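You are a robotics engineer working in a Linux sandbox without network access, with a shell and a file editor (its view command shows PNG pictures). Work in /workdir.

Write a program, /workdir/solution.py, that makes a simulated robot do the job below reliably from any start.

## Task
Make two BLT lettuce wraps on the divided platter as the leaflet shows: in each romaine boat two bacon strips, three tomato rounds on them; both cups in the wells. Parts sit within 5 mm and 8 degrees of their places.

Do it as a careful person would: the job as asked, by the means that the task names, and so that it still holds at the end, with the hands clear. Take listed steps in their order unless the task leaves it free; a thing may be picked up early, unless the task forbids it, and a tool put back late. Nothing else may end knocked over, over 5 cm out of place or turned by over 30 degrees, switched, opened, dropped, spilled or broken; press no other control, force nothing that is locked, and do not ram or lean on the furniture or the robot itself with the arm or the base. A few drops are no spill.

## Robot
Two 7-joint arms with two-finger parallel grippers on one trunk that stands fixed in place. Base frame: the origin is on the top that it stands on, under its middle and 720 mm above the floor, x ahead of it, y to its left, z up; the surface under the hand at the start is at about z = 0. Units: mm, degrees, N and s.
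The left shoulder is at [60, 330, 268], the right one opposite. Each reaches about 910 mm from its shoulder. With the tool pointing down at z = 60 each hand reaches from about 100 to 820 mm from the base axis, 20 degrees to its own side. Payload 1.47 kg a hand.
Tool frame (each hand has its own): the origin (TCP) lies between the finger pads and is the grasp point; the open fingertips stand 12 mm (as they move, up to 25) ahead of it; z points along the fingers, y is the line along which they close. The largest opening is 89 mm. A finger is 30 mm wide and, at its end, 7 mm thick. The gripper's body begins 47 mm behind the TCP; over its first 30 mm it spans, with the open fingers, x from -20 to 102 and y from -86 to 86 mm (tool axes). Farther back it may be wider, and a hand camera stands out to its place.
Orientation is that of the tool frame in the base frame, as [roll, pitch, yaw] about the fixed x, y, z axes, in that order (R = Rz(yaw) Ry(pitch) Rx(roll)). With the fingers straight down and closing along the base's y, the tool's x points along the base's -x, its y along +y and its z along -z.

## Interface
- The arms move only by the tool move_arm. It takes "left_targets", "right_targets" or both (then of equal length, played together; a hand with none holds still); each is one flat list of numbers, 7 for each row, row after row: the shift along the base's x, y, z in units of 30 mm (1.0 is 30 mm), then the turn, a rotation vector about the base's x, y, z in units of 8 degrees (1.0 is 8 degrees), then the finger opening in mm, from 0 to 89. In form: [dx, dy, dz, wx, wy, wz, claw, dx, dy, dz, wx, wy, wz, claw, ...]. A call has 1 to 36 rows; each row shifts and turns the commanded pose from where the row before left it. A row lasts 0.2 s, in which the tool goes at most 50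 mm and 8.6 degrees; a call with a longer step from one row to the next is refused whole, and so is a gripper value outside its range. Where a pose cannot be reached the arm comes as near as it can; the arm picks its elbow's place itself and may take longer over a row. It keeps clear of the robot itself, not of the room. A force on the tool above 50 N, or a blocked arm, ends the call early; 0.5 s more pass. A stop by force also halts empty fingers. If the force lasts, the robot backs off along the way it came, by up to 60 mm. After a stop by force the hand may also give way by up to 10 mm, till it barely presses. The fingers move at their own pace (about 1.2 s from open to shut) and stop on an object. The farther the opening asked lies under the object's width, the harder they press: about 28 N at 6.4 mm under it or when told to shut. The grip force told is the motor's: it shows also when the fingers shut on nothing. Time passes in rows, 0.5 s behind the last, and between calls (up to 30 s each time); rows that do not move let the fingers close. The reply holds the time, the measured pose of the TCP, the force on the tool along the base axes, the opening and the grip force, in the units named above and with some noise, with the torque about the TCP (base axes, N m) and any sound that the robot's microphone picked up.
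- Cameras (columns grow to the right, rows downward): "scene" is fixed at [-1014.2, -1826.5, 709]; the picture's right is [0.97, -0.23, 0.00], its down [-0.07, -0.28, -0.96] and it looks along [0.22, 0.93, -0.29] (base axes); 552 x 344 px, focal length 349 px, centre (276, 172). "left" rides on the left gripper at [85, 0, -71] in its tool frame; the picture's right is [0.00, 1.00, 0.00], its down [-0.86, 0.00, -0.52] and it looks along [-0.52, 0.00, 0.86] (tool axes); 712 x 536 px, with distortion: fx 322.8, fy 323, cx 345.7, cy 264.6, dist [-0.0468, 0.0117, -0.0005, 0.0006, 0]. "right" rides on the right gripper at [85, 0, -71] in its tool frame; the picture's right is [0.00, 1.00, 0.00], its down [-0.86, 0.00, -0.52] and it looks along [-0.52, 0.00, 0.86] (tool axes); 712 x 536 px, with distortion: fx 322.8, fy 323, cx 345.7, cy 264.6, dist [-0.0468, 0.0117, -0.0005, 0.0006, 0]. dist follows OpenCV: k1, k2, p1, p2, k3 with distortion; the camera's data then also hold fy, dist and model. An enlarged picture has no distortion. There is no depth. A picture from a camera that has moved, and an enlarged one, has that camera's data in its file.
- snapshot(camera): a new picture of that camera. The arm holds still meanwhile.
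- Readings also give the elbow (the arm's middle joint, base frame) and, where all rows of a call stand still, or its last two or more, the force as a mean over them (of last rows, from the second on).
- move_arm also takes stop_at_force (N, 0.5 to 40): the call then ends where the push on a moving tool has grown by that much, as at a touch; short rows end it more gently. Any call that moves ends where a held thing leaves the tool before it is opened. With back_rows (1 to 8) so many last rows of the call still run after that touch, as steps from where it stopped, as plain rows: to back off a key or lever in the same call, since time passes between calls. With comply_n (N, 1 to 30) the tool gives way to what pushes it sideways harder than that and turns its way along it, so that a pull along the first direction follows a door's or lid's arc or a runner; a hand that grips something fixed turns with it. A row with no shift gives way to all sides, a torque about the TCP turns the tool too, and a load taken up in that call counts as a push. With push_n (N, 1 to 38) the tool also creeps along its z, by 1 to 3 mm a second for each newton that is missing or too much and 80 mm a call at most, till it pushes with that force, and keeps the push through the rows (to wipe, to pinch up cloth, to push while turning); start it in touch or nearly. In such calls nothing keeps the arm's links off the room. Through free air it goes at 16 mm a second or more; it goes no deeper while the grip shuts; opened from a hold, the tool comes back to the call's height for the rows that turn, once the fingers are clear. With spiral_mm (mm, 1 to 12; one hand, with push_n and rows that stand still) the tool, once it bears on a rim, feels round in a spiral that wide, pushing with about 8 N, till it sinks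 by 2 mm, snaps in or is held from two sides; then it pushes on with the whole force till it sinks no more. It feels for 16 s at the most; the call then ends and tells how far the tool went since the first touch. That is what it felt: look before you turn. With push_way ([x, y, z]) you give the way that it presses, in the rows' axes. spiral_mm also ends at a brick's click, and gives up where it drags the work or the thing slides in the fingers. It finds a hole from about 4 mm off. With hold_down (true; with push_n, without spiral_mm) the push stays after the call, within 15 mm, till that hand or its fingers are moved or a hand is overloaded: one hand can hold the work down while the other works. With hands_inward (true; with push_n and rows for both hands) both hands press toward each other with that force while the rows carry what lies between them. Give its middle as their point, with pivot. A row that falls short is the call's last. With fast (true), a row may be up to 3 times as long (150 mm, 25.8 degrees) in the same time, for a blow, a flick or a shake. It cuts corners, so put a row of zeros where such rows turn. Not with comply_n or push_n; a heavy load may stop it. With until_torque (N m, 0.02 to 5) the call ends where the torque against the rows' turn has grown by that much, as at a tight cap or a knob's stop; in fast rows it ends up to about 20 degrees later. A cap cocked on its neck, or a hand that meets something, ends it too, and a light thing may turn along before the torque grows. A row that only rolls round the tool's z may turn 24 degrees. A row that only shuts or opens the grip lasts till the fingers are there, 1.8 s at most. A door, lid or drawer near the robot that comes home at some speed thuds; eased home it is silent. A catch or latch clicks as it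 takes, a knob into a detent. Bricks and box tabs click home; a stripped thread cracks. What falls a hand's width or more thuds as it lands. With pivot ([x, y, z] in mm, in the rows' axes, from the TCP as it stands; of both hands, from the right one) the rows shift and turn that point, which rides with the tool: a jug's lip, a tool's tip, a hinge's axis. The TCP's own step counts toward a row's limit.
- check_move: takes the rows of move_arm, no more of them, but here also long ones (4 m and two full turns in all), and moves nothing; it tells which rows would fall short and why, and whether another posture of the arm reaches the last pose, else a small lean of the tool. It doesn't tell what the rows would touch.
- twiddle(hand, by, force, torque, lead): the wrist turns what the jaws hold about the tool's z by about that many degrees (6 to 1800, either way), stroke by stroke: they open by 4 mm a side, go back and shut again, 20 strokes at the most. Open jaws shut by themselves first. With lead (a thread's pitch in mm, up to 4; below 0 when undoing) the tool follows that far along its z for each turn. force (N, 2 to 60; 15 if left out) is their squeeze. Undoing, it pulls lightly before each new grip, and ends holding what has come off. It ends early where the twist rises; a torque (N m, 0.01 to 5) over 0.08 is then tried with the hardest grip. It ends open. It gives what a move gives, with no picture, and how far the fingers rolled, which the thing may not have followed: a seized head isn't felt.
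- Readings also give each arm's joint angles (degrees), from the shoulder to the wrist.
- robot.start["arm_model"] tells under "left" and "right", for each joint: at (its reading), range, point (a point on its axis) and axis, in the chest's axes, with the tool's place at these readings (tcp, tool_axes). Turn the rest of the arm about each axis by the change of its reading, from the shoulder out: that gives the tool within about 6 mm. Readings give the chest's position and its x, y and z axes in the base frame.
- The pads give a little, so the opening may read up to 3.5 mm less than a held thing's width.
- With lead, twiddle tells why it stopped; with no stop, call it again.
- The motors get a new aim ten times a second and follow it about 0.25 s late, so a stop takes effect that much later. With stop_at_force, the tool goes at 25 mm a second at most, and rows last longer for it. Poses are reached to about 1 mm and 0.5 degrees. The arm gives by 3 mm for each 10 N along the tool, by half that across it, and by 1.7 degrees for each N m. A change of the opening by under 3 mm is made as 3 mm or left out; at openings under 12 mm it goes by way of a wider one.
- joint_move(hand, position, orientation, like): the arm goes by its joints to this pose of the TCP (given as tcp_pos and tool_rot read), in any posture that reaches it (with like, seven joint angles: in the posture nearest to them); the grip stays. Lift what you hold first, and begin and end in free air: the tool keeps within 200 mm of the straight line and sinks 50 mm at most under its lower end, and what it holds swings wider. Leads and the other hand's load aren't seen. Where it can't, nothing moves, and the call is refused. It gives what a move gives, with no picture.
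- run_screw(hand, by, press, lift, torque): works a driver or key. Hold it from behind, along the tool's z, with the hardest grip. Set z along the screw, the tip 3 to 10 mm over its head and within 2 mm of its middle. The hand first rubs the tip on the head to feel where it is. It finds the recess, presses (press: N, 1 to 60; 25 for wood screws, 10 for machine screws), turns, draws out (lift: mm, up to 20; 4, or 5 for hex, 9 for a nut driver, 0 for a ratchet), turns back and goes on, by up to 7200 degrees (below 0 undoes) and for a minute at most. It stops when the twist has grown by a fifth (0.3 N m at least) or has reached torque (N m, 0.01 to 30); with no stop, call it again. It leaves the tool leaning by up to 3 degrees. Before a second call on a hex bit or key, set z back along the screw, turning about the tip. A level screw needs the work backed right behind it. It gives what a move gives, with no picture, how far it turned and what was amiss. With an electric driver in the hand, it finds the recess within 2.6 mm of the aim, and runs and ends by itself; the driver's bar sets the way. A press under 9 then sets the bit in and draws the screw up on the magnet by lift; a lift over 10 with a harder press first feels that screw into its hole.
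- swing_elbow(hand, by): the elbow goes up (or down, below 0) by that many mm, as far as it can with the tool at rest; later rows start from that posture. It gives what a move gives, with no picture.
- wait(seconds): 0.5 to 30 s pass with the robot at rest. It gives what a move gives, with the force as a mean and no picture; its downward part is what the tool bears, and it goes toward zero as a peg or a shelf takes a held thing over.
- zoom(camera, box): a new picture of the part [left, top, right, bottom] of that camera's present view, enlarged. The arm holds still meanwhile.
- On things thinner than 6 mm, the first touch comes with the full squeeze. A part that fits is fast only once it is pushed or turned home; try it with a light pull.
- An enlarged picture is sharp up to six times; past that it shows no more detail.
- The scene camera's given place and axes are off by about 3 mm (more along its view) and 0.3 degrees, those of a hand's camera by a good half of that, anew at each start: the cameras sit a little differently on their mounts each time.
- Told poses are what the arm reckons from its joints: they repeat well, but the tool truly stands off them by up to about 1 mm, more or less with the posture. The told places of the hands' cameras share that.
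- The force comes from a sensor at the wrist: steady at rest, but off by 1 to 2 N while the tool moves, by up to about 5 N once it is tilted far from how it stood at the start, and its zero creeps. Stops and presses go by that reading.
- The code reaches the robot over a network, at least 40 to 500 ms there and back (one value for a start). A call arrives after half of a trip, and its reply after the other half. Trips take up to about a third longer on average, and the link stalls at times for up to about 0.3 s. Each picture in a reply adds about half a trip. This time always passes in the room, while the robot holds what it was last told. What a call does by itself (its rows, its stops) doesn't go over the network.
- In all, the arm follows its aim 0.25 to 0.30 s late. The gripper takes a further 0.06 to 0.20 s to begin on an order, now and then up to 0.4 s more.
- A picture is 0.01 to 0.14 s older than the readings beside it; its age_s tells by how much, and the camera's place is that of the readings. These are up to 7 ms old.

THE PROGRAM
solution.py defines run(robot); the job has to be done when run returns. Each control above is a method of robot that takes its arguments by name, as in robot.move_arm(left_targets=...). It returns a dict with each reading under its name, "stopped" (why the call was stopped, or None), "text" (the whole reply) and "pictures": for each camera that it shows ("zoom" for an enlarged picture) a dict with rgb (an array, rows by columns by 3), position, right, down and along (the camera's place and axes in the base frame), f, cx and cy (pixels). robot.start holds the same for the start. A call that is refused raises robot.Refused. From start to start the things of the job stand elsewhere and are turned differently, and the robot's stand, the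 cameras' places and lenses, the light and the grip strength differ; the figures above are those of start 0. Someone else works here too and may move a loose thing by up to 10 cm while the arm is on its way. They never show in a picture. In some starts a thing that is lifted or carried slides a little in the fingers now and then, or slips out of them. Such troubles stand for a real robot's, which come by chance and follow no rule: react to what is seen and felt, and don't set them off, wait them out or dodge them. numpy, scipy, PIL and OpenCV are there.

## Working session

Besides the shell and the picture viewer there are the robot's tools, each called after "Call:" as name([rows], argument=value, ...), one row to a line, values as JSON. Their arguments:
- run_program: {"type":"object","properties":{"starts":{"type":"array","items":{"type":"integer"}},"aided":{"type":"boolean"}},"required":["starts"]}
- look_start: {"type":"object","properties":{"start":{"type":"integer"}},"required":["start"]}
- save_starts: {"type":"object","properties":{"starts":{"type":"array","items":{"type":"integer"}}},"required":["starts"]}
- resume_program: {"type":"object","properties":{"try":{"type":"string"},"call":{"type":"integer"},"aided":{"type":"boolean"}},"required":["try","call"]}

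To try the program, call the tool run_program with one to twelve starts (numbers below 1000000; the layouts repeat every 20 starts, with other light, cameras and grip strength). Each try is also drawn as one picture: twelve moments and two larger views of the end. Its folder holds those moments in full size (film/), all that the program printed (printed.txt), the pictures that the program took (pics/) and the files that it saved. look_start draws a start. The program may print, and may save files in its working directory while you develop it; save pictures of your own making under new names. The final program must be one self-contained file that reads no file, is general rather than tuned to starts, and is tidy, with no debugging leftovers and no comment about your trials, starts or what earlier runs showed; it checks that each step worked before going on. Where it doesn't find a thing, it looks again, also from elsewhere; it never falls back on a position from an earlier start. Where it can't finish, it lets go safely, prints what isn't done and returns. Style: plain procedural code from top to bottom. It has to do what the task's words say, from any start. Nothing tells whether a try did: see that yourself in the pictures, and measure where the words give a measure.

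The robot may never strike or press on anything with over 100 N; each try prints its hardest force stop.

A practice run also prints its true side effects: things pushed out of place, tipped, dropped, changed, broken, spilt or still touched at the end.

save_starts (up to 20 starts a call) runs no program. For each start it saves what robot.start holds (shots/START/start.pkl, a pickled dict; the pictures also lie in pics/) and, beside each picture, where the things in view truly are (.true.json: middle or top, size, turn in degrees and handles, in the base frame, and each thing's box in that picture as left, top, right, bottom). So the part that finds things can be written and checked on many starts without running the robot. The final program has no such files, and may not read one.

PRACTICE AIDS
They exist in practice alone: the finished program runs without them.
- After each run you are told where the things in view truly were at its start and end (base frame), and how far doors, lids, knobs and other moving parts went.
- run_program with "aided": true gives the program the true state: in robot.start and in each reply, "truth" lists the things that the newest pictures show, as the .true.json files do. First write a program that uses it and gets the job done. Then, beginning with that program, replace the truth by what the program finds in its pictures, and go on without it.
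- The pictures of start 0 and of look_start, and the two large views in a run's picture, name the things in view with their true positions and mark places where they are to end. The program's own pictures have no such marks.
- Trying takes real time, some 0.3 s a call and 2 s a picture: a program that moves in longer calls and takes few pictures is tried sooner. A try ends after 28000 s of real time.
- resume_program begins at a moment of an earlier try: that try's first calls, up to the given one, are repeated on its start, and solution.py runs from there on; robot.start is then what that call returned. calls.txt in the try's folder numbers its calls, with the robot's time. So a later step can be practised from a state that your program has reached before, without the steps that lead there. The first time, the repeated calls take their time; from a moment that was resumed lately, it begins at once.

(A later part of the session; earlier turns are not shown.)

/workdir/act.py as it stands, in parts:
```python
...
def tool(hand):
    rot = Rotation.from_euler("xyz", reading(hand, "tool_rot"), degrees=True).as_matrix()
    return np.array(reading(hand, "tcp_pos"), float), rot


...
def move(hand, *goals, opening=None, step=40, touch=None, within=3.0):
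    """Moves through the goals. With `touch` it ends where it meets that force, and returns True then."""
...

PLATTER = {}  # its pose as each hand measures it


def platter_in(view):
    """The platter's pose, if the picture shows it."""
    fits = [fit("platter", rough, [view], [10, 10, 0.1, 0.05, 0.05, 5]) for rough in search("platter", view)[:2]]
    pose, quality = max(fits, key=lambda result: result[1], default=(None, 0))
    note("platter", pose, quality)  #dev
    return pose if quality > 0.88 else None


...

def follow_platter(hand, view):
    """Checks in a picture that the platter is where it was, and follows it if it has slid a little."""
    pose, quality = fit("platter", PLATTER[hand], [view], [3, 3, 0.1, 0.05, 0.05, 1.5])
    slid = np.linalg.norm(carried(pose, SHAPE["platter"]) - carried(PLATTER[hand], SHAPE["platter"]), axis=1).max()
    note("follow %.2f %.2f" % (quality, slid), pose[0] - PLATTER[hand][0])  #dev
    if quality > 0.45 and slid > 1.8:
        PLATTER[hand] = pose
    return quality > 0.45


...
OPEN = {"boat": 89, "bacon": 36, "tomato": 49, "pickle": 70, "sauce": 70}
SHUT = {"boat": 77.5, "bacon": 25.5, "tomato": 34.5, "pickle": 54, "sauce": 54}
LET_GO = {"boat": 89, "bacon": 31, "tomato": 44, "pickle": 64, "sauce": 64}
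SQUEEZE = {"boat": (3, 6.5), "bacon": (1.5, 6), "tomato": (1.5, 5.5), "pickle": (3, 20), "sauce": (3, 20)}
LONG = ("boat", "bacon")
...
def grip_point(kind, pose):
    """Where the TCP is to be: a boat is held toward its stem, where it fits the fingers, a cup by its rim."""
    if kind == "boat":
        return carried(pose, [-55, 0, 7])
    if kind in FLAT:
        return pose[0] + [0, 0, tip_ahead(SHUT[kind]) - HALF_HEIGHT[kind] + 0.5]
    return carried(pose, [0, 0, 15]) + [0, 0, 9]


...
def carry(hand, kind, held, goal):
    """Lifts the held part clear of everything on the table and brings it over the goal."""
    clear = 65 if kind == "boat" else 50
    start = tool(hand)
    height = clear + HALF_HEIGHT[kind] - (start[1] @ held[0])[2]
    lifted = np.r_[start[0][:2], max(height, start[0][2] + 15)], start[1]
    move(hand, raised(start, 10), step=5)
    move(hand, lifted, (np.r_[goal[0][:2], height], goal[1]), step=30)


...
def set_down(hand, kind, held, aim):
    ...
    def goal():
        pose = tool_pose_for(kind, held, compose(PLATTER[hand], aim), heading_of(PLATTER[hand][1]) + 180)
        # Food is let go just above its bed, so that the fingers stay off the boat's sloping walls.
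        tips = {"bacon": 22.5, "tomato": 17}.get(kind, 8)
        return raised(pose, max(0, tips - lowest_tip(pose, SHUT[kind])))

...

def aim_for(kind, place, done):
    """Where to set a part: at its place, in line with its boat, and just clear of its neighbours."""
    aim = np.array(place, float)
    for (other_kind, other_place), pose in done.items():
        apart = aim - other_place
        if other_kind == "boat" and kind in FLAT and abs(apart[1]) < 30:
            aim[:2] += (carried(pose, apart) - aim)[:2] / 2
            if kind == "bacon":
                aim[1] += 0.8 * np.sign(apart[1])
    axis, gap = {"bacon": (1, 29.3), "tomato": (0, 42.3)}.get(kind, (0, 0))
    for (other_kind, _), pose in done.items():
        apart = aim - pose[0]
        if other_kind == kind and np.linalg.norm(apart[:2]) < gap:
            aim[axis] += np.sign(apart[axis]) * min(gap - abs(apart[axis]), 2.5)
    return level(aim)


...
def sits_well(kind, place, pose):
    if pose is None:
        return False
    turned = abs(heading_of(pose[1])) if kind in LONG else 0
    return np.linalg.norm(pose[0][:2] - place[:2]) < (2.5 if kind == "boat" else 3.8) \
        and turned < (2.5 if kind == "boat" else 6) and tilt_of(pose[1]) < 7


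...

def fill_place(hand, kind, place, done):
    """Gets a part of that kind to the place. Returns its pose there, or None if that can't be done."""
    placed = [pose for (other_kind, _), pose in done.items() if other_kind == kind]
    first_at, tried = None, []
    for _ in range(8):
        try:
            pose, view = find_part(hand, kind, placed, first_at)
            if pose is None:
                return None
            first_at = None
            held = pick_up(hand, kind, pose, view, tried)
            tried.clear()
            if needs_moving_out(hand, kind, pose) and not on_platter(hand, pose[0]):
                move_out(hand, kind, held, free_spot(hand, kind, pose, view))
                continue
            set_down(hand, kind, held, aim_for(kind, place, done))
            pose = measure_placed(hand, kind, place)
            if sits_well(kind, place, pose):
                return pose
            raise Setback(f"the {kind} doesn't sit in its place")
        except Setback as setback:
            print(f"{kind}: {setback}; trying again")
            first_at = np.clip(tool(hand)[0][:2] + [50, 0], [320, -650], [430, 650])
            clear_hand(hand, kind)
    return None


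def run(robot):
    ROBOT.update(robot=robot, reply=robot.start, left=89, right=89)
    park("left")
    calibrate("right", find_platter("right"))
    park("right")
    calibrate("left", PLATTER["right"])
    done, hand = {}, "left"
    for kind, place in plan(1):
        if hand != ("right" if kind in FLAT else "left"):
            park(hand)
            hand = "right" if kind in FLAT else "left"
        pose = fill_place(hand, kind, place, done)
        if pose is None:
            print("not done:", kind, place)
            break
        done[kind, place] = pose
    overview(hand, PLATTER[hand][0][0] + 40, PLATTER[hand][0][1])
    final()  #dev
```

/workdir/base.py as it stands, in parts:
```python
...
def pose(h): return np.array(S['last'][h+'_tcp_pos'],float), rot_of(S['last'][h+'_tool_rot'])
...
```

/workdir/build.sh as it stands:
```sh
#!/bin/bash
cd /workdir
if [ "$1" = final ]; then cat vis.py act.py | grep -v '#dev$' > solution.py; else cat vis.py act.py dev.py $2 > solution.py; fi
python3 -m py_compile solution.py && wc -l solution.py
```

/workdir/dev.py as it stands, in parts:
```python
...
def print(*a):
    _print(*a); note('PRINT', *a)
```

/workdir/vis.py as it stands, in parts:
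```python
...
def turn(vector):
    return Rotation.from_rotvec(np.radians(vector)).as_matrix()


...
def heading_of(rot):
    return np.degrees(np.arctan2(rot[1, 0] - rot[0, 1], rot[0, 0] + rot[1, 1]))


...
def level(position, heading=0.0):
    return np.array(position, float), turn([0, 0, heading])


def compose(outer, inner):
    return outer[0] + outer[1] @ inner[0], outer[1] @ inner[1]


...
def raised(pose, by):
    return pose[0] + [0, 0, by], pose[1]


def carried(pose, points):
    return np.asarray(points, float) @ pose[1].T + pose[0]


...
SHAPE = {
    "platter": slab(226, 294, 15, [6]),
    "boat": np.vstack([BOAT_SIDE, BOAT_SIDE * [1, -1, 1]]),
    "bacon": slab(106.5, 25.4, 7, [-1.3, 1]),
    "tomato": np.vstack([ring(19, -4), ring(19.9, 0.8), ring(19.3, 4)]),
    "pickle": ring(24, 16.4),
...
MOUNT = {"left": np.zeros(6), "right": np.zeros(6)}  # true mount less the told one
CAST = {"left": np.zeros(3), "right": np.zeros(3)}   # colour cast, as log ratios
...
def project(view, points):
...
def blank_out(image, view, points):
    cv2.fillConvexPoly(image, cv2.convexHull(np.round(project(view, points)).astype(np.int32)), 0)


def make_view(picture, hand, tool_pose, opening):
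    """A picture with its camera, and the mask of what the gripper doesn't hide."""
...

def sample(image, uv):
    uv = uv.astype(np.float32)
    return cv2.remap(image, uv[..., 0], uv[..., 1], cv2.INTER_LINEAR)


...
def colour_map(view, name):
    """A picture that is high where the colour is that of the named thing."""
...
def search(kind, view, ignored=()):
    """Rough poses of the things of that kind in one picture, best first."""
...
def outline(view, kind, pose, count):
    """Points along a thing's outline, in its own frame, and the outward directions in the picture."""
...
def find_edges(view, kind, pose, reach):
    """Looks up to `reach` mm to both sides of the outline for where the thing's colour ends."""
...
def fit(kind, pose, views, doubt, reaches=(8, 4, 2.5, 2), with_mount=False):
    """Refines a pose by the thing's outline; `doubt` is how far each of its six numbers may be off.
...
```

```bash
cd /workdir && cut -c1-200 runs/012_start1/log.txt | head -70; cat data.py; ls runs/012_start7 runs/012_start7/pics | head -60
```

```text
  10.4 #1 platter [286.2 -49.5 7.0] h-0 t0 1.00
  20.6 #4 calibrated right [284.9 -49.6 7.0] h-0 t0 1.00 [-0.6 0.8 -0.6 0.0 0.0 0.0]
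  36.9 #7 calibrated left [286.1 -49.7 7.0] h0 t0 0.99 [-1.5 0.0 2.4 0.0 -0.1 -0.0]
  40.2 #8   seen boat [387.9 229.8 20.8] h-175 t4 0.93 False
  40.2 #8   seen boat [393.1 417.9 20.4] h-163 t4 0.69 False
  40.2 #8 PICK boat [387.9 229.8 20.8] h-175 t4 5.43
  47.0 #9 measured boat [389.7 229.6 20.9] h-175 t1 0.87 | err [1.7 0.6 -0.1] t0
  49.3 #10 measured boat [389.9 229.6 21.4] h-175 t1 0.86 | err [1.9 0.6 0.4] t0
  56.2 #10 grip boat 77.50 79.20 3.90
  56.2 #11 held boat [56.3 0.3 8.0] [0.7 -1.2] 0.83 3.90 | err [1.1 0.6 0.2] t0
  63.9 #12 held boat [56.3 0.1 11.5] [4.1 2.3] 0.75 3.10 | err [-1.8 -0.1 0.3] t4
  63.9 #12 follow 0.47 1.10 [-0.6 0.7 0.0]
  66.0 #13 held boat [56.3 -0.1 12.8] [-6.2 -3.1] 0.80 2.70 | err [-0.6 0.5 -0.9] t2
  68.9 #13 down True [-0.3 -0.1 4.7] [-0.2 0.4 0.6] [121 35 -51 122 40 38 45]
  75.0 #14 follow 0.99 0.60 [-0.2 0.6 0.0]
  75.0 #14 placed boat [0.3 0.8 -0.0] -0.44 1.20 0.86 | err [0.4 1.1 0.0] t0 TRUE [1.0 0.0 0.0] y-91
  80.0 #14 posture left False [144 48 -142 144 28 79 -14]
  83.9 #14    -> [14 -36 0 145 0 71 -0]
  85.1 #15   seen boat [393.3 417.6 20.4] h-162 t4 0.64 False
  85.1 #15 PICK boat [393.3 417.6 20.4] h-162 t4 -162.44
  88.0 #16 measured boat [393.5 418.3 19.0] h-162 t6 0.87 | err [1.5 0.3 -1.0] t9
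  89.9 #17 measured boat [393.4 418.2 19.2] h-162 t7 0.85 | err [1.4 0.2 -0.8] t9
  98.4 #17 grip boat 77.50 79.20 4.00
  98.4 #18 held boat [-56.7 0.2 7.0] [-0.9 0.3] 0.82 4.00 | err [-0.3 -0.1 -0.8] t9
 105.8 #19 held boat [-57.0 0.5 8.0] [-1.3 5.3] 0.73 3.00 | err [0.5 -0.4 -0.2] t3
 105.8 #19 follow 0.51 0.91 [-0.7 0.4 0.0]
 107.8 #20 held boat [-56.9 0.5 9.4] [-1.8 6.4] 0.79 3.40 | err [1.1 0.5 -2.3] t4
 111.0 #20 down True [-0.6 0.9 5.5] [-0.3 0.0 0.4] [46 -3 14 161 -13 18 -107]
 120.1 #21 follow 0.85 0.28 [0.1 0.1 0.0]
 120.1 #21 placed boat [-3.3 1.2 -0.0] 0.89 2.32 0.82 | err [-0.2 0.5 -0.1] t0 TRUE [-2.0 1.0 0.0] y-89
 120.1 #21 PRINT boat: the boat doesn't sit in its place; trying again
 121.7 #22   seen boat [284.8 47.5 20.8] h1 t3 0.87 False
 121.7 #22 PICK boat [284.8 47.5 20.8] h1 t3 180.94
 124.4 #23 measured boat [284.7 47.7 20.6] h1 t1 0.81 | err [1.7 0.7 1.6] t0
 126.6 #24 measured boat [284.6 47.8 20.2] h1 t1 0.85 | err [1.6 0.8 1.2] t0
 133.6 #24 grip boat 77.50 79.50 6.70
 136.8 #24 grip boat 78.30 80.00 4.30
 136.8 #25 held boat [54.6 0.0 11.0] [-2.0 -0.8] 0.55 4.30 | err [0.9 -0.1 1.2] t0
 138.3 #25 short left [229.4 46.5 37.9] [230.3 45.8 41.2] [19 -3 41 158 5 25 56]
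 138.3 #25 PRINT boat: the arm fell short; trying again
 145.1 #26   seen boat [283.8 48.8 20.8] h0 t4 0.87 False
 145.1 #26 PICK boat [283.8 48.8 20.8] h0 t4 180.26
 148.4 #27 measured boat [284.2 48.9 21.1] h0 t3 0.80 | err [1.2 0.9 2.1] t0
 150.8 #28 measured boat [284.3 49.0 20.8] h1 t2 0.81 | err [1.3 1.0 1.8] t0
 158.1 #28 grip boat 77.50 80.50 8.30
 162.7 #28 PRINT boat: stopped in row 4 (left hand): the held thing left the tool; trying again
 169.3 #29   seen boat [284.2 47.7 20.8] h0 t5 0.86 False
 169.3 #29 PICK boat [284.2 47.7 20.8] h0 t5 180.13
 172.6 #30 measured boat [284.3 47.9 20.8] h0 t3 0.82 | err [1.3 0.9 1.8] t0
 175.0 #31 measured boat [284.4 48.0 20.5] h0 t2 0.80 | err [1.4 1.0 1.5] t0
 180.5 #31 PRINT boat: a finger met the boat or its neighbour; trying again
 184.9 #32   seen boat [284.5 47.7 20.7] h0 t4 0.87 False
 184.9 #32 PICK boat [284.5 47.7 20.7] h0 t4 180.31
 188.2 #33 measured boat [285.6 47.9 20.9] h0 t3 0.86 | err [2.6 0.9 1.9] t0
 190.6 #34 measured boat [285.6 48.0 20.5] h1 t2 0.84 | err [2.6 1.0 1.5] t0
 197.7 #34 grip boat 77.50 80.00 7.60
 201.8 #34 PRINT boat: stopped in row 4 (left hand): the held thing left the tool; trying again
 208.4 #35   seen boat [285.4 47.5 20.7] h-0 t4 0.87 False
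 208.4 #35 PICK boat [285.4 47.5 20.7] h-0 t4 179.69
 211.7 #36 measured boat [285.6 47.8 21.1] h-0 t2 0.82 | err [1.6 0.8 2.1] t0
 214.1 #37 measured boat [285.6 47.9 20.7] h-0 t2 0.79 | err [1.6 0.9 1.7] t0
 221.3 #37 grip boat 77.50 80.00 7.50
 225.0 #37 grip boat 78.30 80.00 4.80
 225.0 #38 held boat [55.8 -0.3 10.9] [-1.9 -1.3] 0.57 4.80 | err [1.3 0.9 1.6] t0
 226.4 #38 short left [230.5 48.1 36.8] [230.4 46.6 41.2] [16 -3 44 158 5 24 55]
 226.4 #38 PRINT boat: the arm fell short; trying again
 233.2 #39   seen boat [286.0 48.2 20.8] h-1 t3 0.85 False
 233.2 #39 PICK boat [286.0 48.2 20.8] h-1 t3 178.86
 235.8 #40 measured boat [286.6 48.4 20.7] h-1 t2 0.84 | err [2.6 1.4 1.7] t0
 238.1 #41 measured boat [286.4 48.5 20.2] h-1 t1 0.83 | err [2.4 1.5 1.2] t0
import pickle,glob,numpy as np,cv2
from PIL import Image
import vis as V
STARTS=[40,41,42,43,44,45,46,48,50,51,57,58]
NAME={'romaine boat':'boat','crisp bacon strip':'bacon','roma tomato round':'tomato','pickle cup':'pickle','special sauce cup':'sauce','divided platter':'platter'}
def load(s,n):
    o=pickle.load(open(f'runs/010_start{s}/{n}.pkl','rb'))
    v=V.make_view(o['pictures'][o['hand']],o['hand'],o['tool'],o['w']); v['truth']=o['truth']; return v
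def things(v,kind): return [t for t in v['truth'] if NAME.get(t['name'])==kind]
def tpose(t): return np.array(t['centre'],float),V.turn([0,0,t['yaw']+90])
def mont(ims,nc,out='v/m.png',sc=1.):
    H=max(i.shape[0] for i in ims); W=max(i.shape[1] for i in ims)
    M=np.zeros((H*((len(ims)+nc-1)//nc),W*nc,3),np.uint8)
    for k,i in enumerate(ims):
        if i.ndim==2: i=np.dstack([np.clip(i*255,0,255).astype(np.uint8)]*3)
        M[k//nc*H:k//nc*H+i.shape[0],k%nc*W:k%nc*W+i.shape[1]]=i
    Image.fromarray(M).resize((int(M.shape[1]*sc),int(M.shape[0]*sc)),Image.LANCZOS).save(out)
def overlay(v,kind,pose,reach=3,crop=None,z=1):
    im=cv2.resize(((v['rgb']/255.)**0.7*255).astype(np.uint8),None,fx=z,fy=z,interpolation=cv2.INTER_CUBIC)
    P,_=V.outline(v,kind,pose,150); uv=V.project(v,P@pose[1].T+pose[0])
    f=lambda u:tuple(int(round((a+.5)*z-.5)) for a in u)
    e=V.find_edges(v,kind,pose,reach)
    for u,w in zip(e['uv'],e['weight']):
        if w>0: cv2.circle(im,f(u),2 if w>.5 else 1,(255,0,255),-1)
    for u in uv: cv2.circle(im,f(u),1,(0,255,255),-1)
    if crop:
        c=f((uv.min(0)+uv.max(0))/2); im=cv2.copyMakeBorder(im,999,999,999,999,0)[999+c[1]-crop:999+c[1]+crop,999+c[0]-crop:999+c[0]+crop]
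    return np.ascontiguousarray(im[::-1,::-1])
CAL=pickle.load(open('v/cal.pkl','rb'))
def use(s):
    for h in ('left','right'): V.MOUNT[h]=CAL[s,h][0]; V.WHITE[h]=CAL[s,h][1]
runs/012_start7:
calls.txt
film
film.png
k001.pkl
k002.pkl
k003.pkl
k004.pkl
k005.pkl
k006.pkl
k007.pkl
k008.pkl
k009.pkl
k010.pkl
k011.pkl
k012.pkl
log.txt
pics
printed.txt
solution.py

runs/012_start7/pics:
000_left.json
000_left.png
000_right.json
000_right.png
000_scene.json
000_scene.png
009_right.json
009_right.png
011_right.json
011_right.png
014_right.json
014_right.png
016_right.json
016_right.png
019_right.json
019_right.png
025_right.json
025_right.png
028_right.json
028_right.png
030_right.json
030_right.png
033_right.json
033_right.png
035_right.json
035_right.png
038_right.json
038_right.png
040_right.json
040_right.png
```

```bash
cd /workdir && grep -n "" runs/012_start12/calls.txt | sed -n 100,135p | cut -c1-260; cat > data2.py <<'E'
import pickle,glob,numpy as np,cv2
from PIL import Image
import importlib.util,sys
def mod():
    src=open('vis.py').read()+open('act.py').read()
    import types
    m=types.ModuleType('S'); m.note=lambda *a,**k:None; m.keep=m.note; m.final=m.note
    exec(compile(src,'S','exec'),m.__dict__); return m
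V=mod()
NAME={'romaine boat':'boat','crisp bacon strip':'bacon','roma tomato round':'tomato','pickle cup':'pickle','special sauce cup':'sauce','divided platter':'platter'}
def load(run,n,cal=True):
    o=pickle.load(open(f'runs/{run}/k{n:03d}.pkl','rb'))
    p=dict(o['pic']); p['rgb']=cv2.imdecode(p['rgb'],1)
    if cal: V.MOUNT[o['hand']]=o['mount']; V.CAST[o['hand']]=o['cast']
    if o['platter'] is not None: V.PLATTER[o['hand']]=o['platter']
    v=V.make_view(p,o['hand'],o['tool'],o['w']); v['truth']=o['truth']; v['o']=o; return v
def things(v,kind): return [t for t in v['truth'] if NAME.get(t['name'])==kind]
def tpose(t): return np.array(t['centre'],float),V.turn([0,0,t['yaw']+90])
def mont(ims,nc,out='v/m.png',sc=1.):
    H=max(i.shape[0] for i in ims); W=max(i.shape[1] for i in ims)
    M=np.zeros((H*((len(ims)+nc-1)//nc),W*nc,3),np.uint8)
    for k,i in enumerate(ims):
        if i.ndim==2: i=np.dstack([np.clip(i*255,0,255).astype(np.uint8)]*3)
        M[k//nc*H:k//nc*H+i.shape[0],k%nc*W:k%nc*W+i.shape[1]]=i
    Image.fromarray(M).resize((int(M.shape[1]*sc),int(M.shape[0]*sc)),Image.LANCZOS).save(out)
def raw(v): return np.ascontiguousarray(v['rgb'][::-1,::-1])
def overlay(v,kind,pose,reach=3,crop=None,z=1,g=0.8):
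    im=cv2.resize(((v['rgb']/255.)**g*255).astype(np.uint8),None,fx=z,fy=z,interpolation=cv2.INTER_CUBIC)
    P,_=V.outline(v,kind,pose,150); uv=V.project(v,P@pose[1].T+pose[0])
    f=lambda u:tuple(int(round((a+.5)*z-.5)) for a in u)
    e=V.find_edges(v,kind,pose,reach)
    for u,w in zip(e['uv'],e['weight']):
        if w>0: cv2.circle(im,f(u),2 if w>.5 else 1,(255,0,255),-1)
    for u in uv: cv2.circle(im,f(u),1,(0,255,255),-1)
    if crop:
        c=f((uv.min(0)+uv.max(0))/2); im=cv2.copyMakeBorder(im,999,999,999,999,0)[999+c[1]-crop:999+c[1]+crop,999+c[0]-crop:999+c[0]+crop]
    return np.ascontiguousarray(im[::-1,::-1])
E
python3 -c "
from data2 import *
v=load('012_start7',2); P=V.level([335,50,7])
w=load('012_start12',12); w2=load('012_start12',31)
mont([overlay(v,'platter',P),V.colour_map(v,'platter')[::-1,::-1]/1.5,overlay(w,'platter',w['o']['platter'],8),overlay(w2,'platter',w2['o']['platter'],8)],2)
"
```

```text
100:100 157.1 s snapshot
101:101 158.6 s move_arm
102:102 158.7 s snapshot
103:103 161.3 s move_arm
104:104 161.4 s snapshot
105:105 163.5 s move_arm
106:106 163.6 s snapshot
107:107 164.6 s move_arm
108:108 168.6 s move_arm
109:109 170.4 s move_arm
110:110 170.4 s snapshot
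111:111 171.6 s move_arm
112:112 173.4 s move_arm
113:113 174.6 s move_arm
114:114 176.4 s move_arm
115:115 178.0 s move_arm
116:116 178.1 s snapshot
117:117 180.4 s move_arm
118:118 180.5 s snapshot
119:119 182.8 s move_arm
120:120 182.9 s snapshot
121:121 183.9 s move_arm
122:122 188.3 s move_arm
123:123 190.1 s move_arm
124:124 190.2 s snapshot
125:125 191.3 s move_arm
126:126 193.2 s move_arm
127:127 194.4 s move_arm
128:128 196.2 s move_arm
129:129 197.8 s move_arm
130:130 197.9 s snapshot
131:131 200.2 s move_arm
132:132 200.3 s snapshot
133:133 202.6 s move_arm
134:134 202.7 s snapshot
135:135 203.7 s move_arm
```

View /workdir/v/m.png

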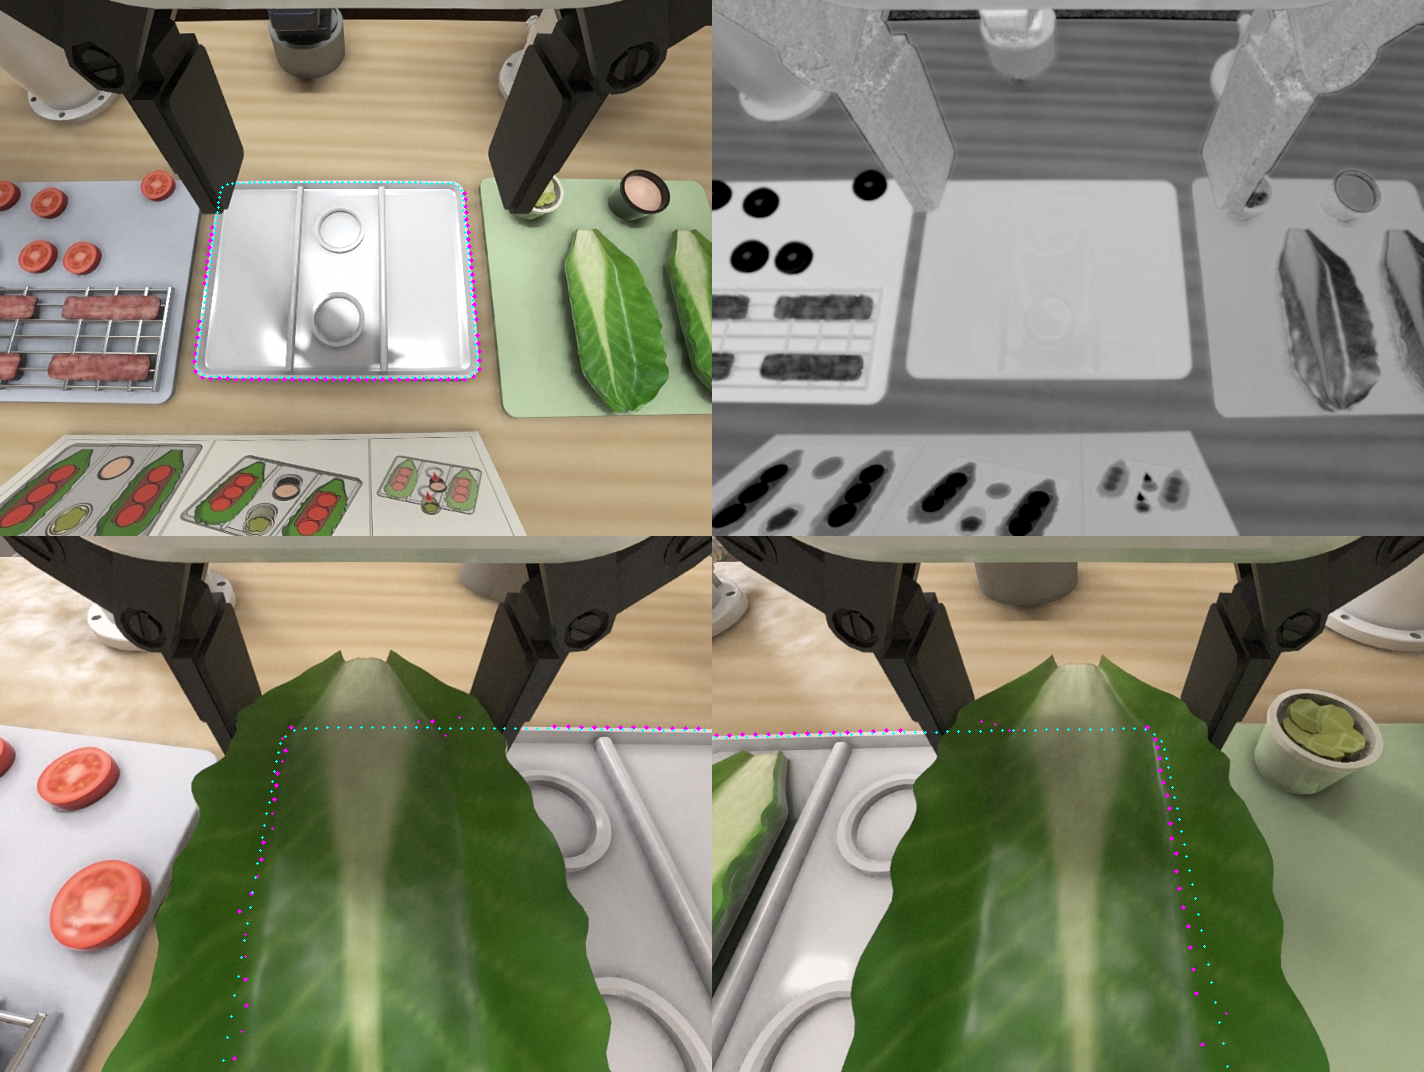

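```bash
cd /workdir
python3 - <<'E'
import re
a=open('act.py').read(); v=open('vis.py').read()
def rep(s,o,n):
    assert s.count(o)==1,(s.count(o),o); return s.replace(o,n)
v=rep(v,'''def sample(image, uv):''','''def without(view, things):
    """The view with what these things, pairs of kind and pose, hide taken out of sight."""
    free = view["free"].copy()
    for kind, pose in things:
        body = SHAPE[kind] + 4 * np.sign(SHAPE[kind]) * [1, 1, 0]
        blank_out(free, view, carried(pose, np.vstack([body, body * [0.8, 0.8, -1]])))
    return dict(view, free=free)


def sample(image, uv):''')
a=rep(a,'''[view], [10, 10, 0.1, 0.05, 0.05, 5]) for rough in search("platter", view)[:2]]''','''[view], [10, 10, 3, 0.5, 0.5, 5]) for rough in search("platter", view)[:2]]''')
a=rep(a,'''    return pose if quality > 0.88 else None''','''    return level([*pose[0][:2], 7], heading_of(pose[1])) if quality > 0.88 else None''')
a=rep(a,'''PLATTER = {}  # its pose as each hand measures it''','''PLATTER = {}  # its pose as each hand measures it
PLACED = {}   # for each filled place, as a pair of kind and position: the part's pose on the platter''')
a=rep(a,'''def follow_platter(hand, view):''','''def follow_platter(hand, view, covers=()):''')
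a=rep(a,'''    pose, quality = fit("platter", PLATTER[hand], [view], [3, 3,''','''    view = without(view, [*covers, *((kind, compose(PLATTER[hand], pose)) for (kind, _), pose in PLACED.items())])
    pose, quality = fit("platter", PLATTER[hand], [view], [3, 3,''')
a=rep(a,'''    if quality > 0.45 and slid > 1.8:
        PLATTER[hand] = pose
    return quality > 0.45''','''    if quality > 0.8 and slid > 2.5:
        PLATTER[hand] = pose
    return quality > 0.6''')
a=rep(a,'follow_platter(hand, view):\n        note','follow_platter(hand, view, [(kind, compose(tool(hand), held))]):\n        note')
a=rep(a,'        follow_platter(hand, view)\n','        follow_platter(hand, view, [(kind, compose(PLATTER[hand], level(place)))])\n')
a=rep(a,'[-55, 0, 7]','[-55, 0, 14]')
a=rep(a,'"boat": 77.5','"boat": 76.5'); a=rep(a,'"boat": (3, 6.5)','"boat": (3.5, 8)')
a=rep(a,'''{"bacon": 22.5, "tomato": 17}.get(kind, 8)''','''{"bacon": 22.5}.get(kind, 17)''')
a=rep(a,'move(hand, raised(start, 10), step=5)','move(hand, raised(start, 10), step=5, within=8)')
a=rep(a,'(2.5 if kind == "boat" else 3.8)','(3.3 if kind == "boat" else 3.8)')
a=rep(a,'(2.5 if kind == "boat" else 6)','(3.5 if kind == "boat" else 6)')
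a=a.replace('def aim_for(kind, place, done)','def aim_for(kind, place)').replace('aim_for(kind, place, done)','aim_for(kind, place)').replace('in done.items()','in PLACED.items()').replace('fill_place(hand, kind, place, done)','fill_place(hand, kind, place)').replace('done[kind, place] = pose','PLACED[kind, place] = pose').replace('done, hand = {}, "left"','hand = "left"')
open('act.py','w').write(a); open('vis.py','w').write(v)
E
python3 -c "
from data2 import *
V.note=print
for n in range(1,13):
    v=load('012_start7',n)
    print(n,[(np.round(p[0]).tolist(),round(q,2)) for p,q in [V.fit('platter', r, [v], [10, 10, 3, 0.5, 0.5, 5]) for r in V.search('platter', v)[:2]]])
"; ./build.sh
```

```text
1 [([363.0, -266.0, 3.0], 0.77), ([335.0, 51.0, 9.0], 0.93)]
2 [([335.0, 50.0, 9.0], 0.99), ([390.0, -231.0, 7.0], 0.35)]
3 [([364.0, -265.0, 2.0], 0.76), ([335.0, 51.0, 9.0], 0.98)]
4 [([364.0, -264.0, 2.0], 0.76)]
5 [([364.0, -266.0, 2.0], 0.72), ([335.0, 50.0, 10.0], 1.0)]
6 [([336.0, 50.0, 10.0], 1.0), ([328.0, -231.0, 7.0], 0.57)]
7 [([335.0, 51.0, 7.0], 0.89), ([364.0, -266.0, 2.0], 0.72)]
8 [([364.0, -264.0, 2.0], 0.71), ([335.0, -5.0, 8.0], 0.44)]
9 [([363.0, -266.0, 3.0], 0.82), ([335.0, 51.0, 8.0], 0.61)]
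10 [([334.0, 50.0, 8.0], 0.98), ([503.0, -265.0, 7.0], 0.38)]
11 [([335.0, 51.0, 9.0], 0.88), ([363.0, -265.0, 2.0], 0.74)]
12 [([363.0, -264.0, 2.0], 0.77), ([548.0, -598.0, 7.0], 0.16)]
988 solution.py
```

Call:
run_program(starts=[7,12,1], aided=true)

```text
start 7: the program ran to its end; ended at 749 s after 498 calls; force stops 0; side effects: none; picture: runs/013_start7/film.png
truly, at the start (base frame, mm): romaine boat middle [382.0, 459.0, 21.0], turned -90.0 degrees; crisp bacon strip middle [377.0, -195.0, 18.0], turned 0.0 degrees; crisp bacon strip middle [439.0, -195.0, 18.0], turned 0.0 degrees; roma tomato round middle [237.0, -372.0, 12.0], turned 99.0 degrees; roma tomato round middle [319.0, -247.0, 12.0], turned -90.0 degrees; roma tomato round middle [317.0, -301.0, 12.0], turned -90.0 degrees; romaine boat middle [382.0, 337.0, 21.0], turned -90.0 degrees; crisp bacon strip middle [377.0, -335.0, 18.0], turned 0.0 degrees; crisp bacon strip middle [439.0, -335.0, 18.0], turned 0.0 degrees; roma tomato round middle [317.0, -373.0, 12.0], turned -90.0 degrees; roma tomato round middle [226.0, -174.0, 12.0], turned 162.0 degrees; roma tomato round middle [248.0, -307.0, 12.0], turned -139.0 degrees; pickle cup middle [248.0, 273.0, 25.0], turned -90.0 degrees; lettuce wrap leaflet middle [599.0, -16.0, 133.0], turned -89.0 degrees; divided platter middle [335.0, 50.0, 7.0], turned -90.0 degrees; green prep board middle [350.0, 365.0, 4.0], turned -90.0 degrees
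truly, at the end (base frame, mm): romaine boat middle [335.0, 146.0, 19.0], turned -91.0 degrees; crisp bacon strip middle [337.0, 161.0, 11.0], turned -91.0 degrees; crisp bacon strip middle [339.0, -31.0, 11.0], turned 90.0 degrees; roma tomato round middle [237.0, -372.0, 12.0], turned 99.0 degrees; roma tomato round middle [338.0, 146.0, 17.0], turned -11.0 degrees; roma tomato round middle [295.0, 146.0, 17.0], turned -35.0 degrees; romaine boat middle [335.0, -46.0, 19.0], turned -90.0 degrees; crisp bacon strip middle [337.0, 131.0, 11.0], turned 90.0 degrees; crisp bacon strip middle [337.0, -61.0, 11.0], turned -91.0 degrees; roma tomato round middle [380.0, 146.0, 17.0], turned -148.0 degrees; roma tomato round middle [339.0, -46.0, 17.0], turned 113.0 degrees; roma tomato round middle [291.0, -269.0, 12.0], turned -133.0 degrees; special sauce cup middle [248.0, 398.0, 25.0], turned -90.0 degrees; pickle cup middle [248.0, 273.0, 25.0], turned -90.0 degrees; divided platter middle [335.0, 50.0, 7.0], turned -90.0 degrees; green prep board middle [350.0, 365.0, 4.0], turned -90.0 degrees
tomato: stopped in row 4 (right hand): the held thing left the tool; trying again
tomato: stopped in row 4 (right hand): the held thing left the tool; trying again
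tomato: stopped in row 4 (right hand): the held thing left the tool; trying again
tomato: stopped in row 4 (right hand): the held thing left the tool; trying again
tomato: stopped in row 4 (right hand): the held thing left the tool; trying again
tomato: stopped in row 4 (right hand): the held thing left the tool; trying again
tomato: stopped in row 4 (right hand): the held thing left the tool; trying again
tomato: stopped in row 4 (right hand): the held thing left the tool; trying again
tomato: stopped in row 4 (right hand): the held thing left the tool; trying again
tomato: stopped in row 4 (right hand): the held thing left the tool; trying again
tomato: stopped in row 4 (right hand): the held thing left the tool; trying again
tomato: stopped in row 4 (right hand): the held thing left the tool; trying again
tomato: stopped in row 4 (right hand): the held thing left the tool; trying again
tomato: stopped in row 4 (right hand): the held thing left the tool; trying again
tomato: stopped in row 4 (right hand): the held thing left the tool; trying again
not done: tomato (-38, -96, 10)

start 12: the program ran to its end; ended at 294 s after 204 calls; force stops 0; side effects: none; picture: runs/013_start12/film.png
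truly, at the start (base frame, mm): romaine boat middle [397.0, 374.0, 21.0], turned 92.0 degrees; crisp bacon strip middle [385.0, -331.0, 18.0], turned -9.0 degrees; crisp bacon strip middle [446.0, -341.0, 18.0], turned -9.0 degrees; roma tomato round middle [328.0, -265.0, 12.0], turned 3.0 degrees; roma tomato round middle [320.0, -355.0, 12.0], turned -99.0 degrees; roma tomato round middle [304.0, -478.0, 12.0], turned 146.0 degrees; romaine boat middle [441.0, 264.0, 21.0], turned -89.0 degrees; crisp bacon strip middle [362.0, -469.0, 18.0], turned -9.0 degrees; crisp bacon strip middle [423.0, -479.0, 18.0], turned -9.0 degrees; roma tomato round middle [227.0, -443.0, 12.0], turned -143.0 degrees; roma tomato round middle [247.0, -379.0, 12.0], turned -99.0 degrees; special sauce cup middle [248.0, 298.0, 25.0], turned -90.0 degrees; pickle cup middle [248.0, 173.0, 25.0], turned -90.0 degrees; lettuce wrap leaflet middle [615.0, -56.0, 133.0], turned -89.0 degrees; divided platter middle [335.0, -50.0, 7.0], turned -90.0 degrees; green prep board middle [350.0, 265.0, 4.0], turned -90.0 degrees
truly, at the end (base frame, mm): romaine boat middle [334.0, 46.0, 19.0], turned -91.0 degrees; crisp bacon strip middle [338.0, 61.0, 11.0], turned -91.0 degrees; crisp bacon strip middle [337.0, 31.0, 11.0], turned 90.0 degrees; roma tomato round middle [328.0, -265.0, 12.0], turned 3.0 degrees; roma tomato round middle [320.0, -355.0, 12.0], turned -99.0 degrees; roma tomato round middle [304.0, -478.0, 12.0], turned 146.0 degrees; romaine boat middle [334.0, -138.0, 19.0], turned -90.0 degrees; crisp bacon strip middle [338.0, -123.0, 11.0], turned -90.0 degrees; crisp bacon strip middle [423.0, -479.0, 18.0], turned -9.0 degrees; roma tomato round middle [227.0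, -443.0, 12.0], turned -143.0 degrees; roma tomato round middle [259.0, -308.0, 12.0], turned -99.0 degrees; roma tomato round middle [247.0, -379.0, 12.0], turned -99.0 degrees; special sauce cup middle [248.0, 298.0, 25.0], turned -90.0 degrees; pickle cup middle [248.0, 173.0, 25.0], turned -90.0 degrees; divided platter middle [335.0, -50.0, 7.0], turned -90.0 degrees; lettuce wrap leaflet middle [615.0, -56.0, 133.0], turned -89.0 degrees
boat: stopped in row 17 (left hand): the held thing left the tool; trying again
bacon: stopped in row 3 (right hand): the held thing left the tool; trying again
bacon: a finger met the bacon or its neighbour; trying again
bacon: a finger met the bacon or its neighbour; trying again
bacon: a finger met the bacon or its neighbour; trying again
bacon: a finger met the bacon or its neighbour; trying again
bacon: a finger met the bacon or its neighbour; trying again
bacon: a finger met the bacon or its neighbour; trying again
bacon: a finger met the bacon or its neighbour; trying again
not done: bacon (3, -82, 4)

start 1: the program crashed; ended at 660 s after 443 calls; force stops 0; side effects: none; picture: runs/013_start1/film.png
truly, at the start (base frame, mm): romaine boat middle [392.0, 418.0, 20.0], turned 107.0 degrees; crisp bacon strip middle [327.0, -295.0, 18.0], turned 0.0 degrees; crisp bacon strip middle [389.0, -295.0, 18.0], turned 0.0 degrees; roma tomato round middle [234.0, -235.0, 12.0], turned 95.0 degrees; roma tomato round middle [263.0, -384.0, 12.0], turned 127.0 degrees; roma tomato round middle [260.0, -456.0, 12.0], turned 145.0 degrees; romaine boat middle [388.0, 229.0, 21.0], turned 95.0 degrees; crisp bacon strip middle [327.0, -435.0, 18.0], turned 0.0 degrees; crisp bacon strip middle [389.0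, -435.0, 18.0], turned 0.0 degrees; roma tomato round middle [194.0, -477.0, 12.0], turned 155.0 degrees; roma tomato round middle [199.0, -293.0, 12.0], turned -90.0 degrees; roma tomato round middle [163.0, -365.0, 11.0], turned 115.0 degrees; lettuce wrap leaflet middle [555.0, -50.0, 133.0], turned -90.0 degrees; divided platter middle [285.0, -50.0, 7.0], turned -90.0 degrees; green prep board middle [300.0, 265.0, 4.0], turned -90.0 degrees; bacon rack board middle [295.0, -365.0, 8.0], turned -90.0 degrees
truly, at the end (base frame, mm): romaine boat middle [285.0, 45.0, 19.0], turned -90.0 degrees; roma tomato round middle [330.0, 46.0, 17.0], turned 94.0 degrees; romaine boat middle [287.0, -147.0, 19.0], turned -90.0 degrees; roma tomato round middle [194.0, -477.0, 12.0], turned 155.0 degrees; roma tomato round middle [270.0, -282.0, 12.0], turned -92.0 degrees; roma tomato round middle [160.0, -362.0, 10.0], turned 114.0 degrees; special sauce cup middle [198.0, 298.0, 25.0], turned -90.0 degrees; pickle cup middle [158.0, 203.0, 23.0], turned -178.0 degrees; bacon rack board middle [295.0, -365.0, 8.0], turned -90.0 degrees; green prep board middle [300.0, 265.0, 4.0], turned -90.0 degrees; divided platter middle [285.0, -50.0, 7.0], turned -90.0 degrees; folded t-shirt middle [263.0, -788.0, 10.0], turned -91.0 degrees; folded t-shirt middle [260.0, -792.0, 31.0], turned -89.0 degrees
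bacon: stopped in row 13 (right hand): the held thing left the tool; trying again
bacon: stopped in row 4 (right hand): the held thing left the tool; trying again
tomato: stopped in row 4 (right hand): the held thing left the tool; trying again
tomato: stopped in row 4 (right hand): the held thing left the tool; trying again
tomato: stopped in row 4 (right hand): the held thing left the tool; trying again
tomato: the arm fell short; trying again
tomato: stopped in row 4 (right hand): the held thing left the tool; trying again
tomato: the arm fell short; trying again
tomato: the arm fell short; trying again
tomato: the fingers have no proper hold on the tomato; trying again
Traceback (most recent call last):
  File "solution.py", line 924, in fill_place
    held = pick_up(hand, kind, pose, view, tried)
  File "solution.py", line 764, in pick_up
    close_gently(hand, kind)
    ~~~~~~~~~~~~^^^^^^^^^^^^
  File "solution.py", line 744, in close_gently
    raise Setback(f"the fingers have no proper hold on the {kind}")
<run_path>.Setback: the fingers have no proper hold on the tomato

During handling of the above exception, another exception occurred:

Traceback (most recent call last):
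  File "solution.py", line 952, in run
    pose = fill_place(hand, kind, place)
  File "solution.py", line 937, in fill_place
    clear_hand(hand, kind)
    ~~~~~~~~~~^^^^^^^^^^^^
  File "solution.py", line 911, in clear_hand
    rise(hand, 110, step=15)
    ~~~~^^^^^^^^^^^^^^^^^^^^
  File "solution.py", line 459, in rise
    move(hand, (np.r_[pos[:2], height], rot), within=25, **options)
    ~~~~^^^^^^^^^^^^^^^^^^^^^^^^^^^^^^^^^^^^^^^^^^^^^^^^^^^^^^^^^^^
  File "solution.py", line 447, in move
    raise Setback("the arm fell short")
<run_path>.Setback: the arm fell short
```

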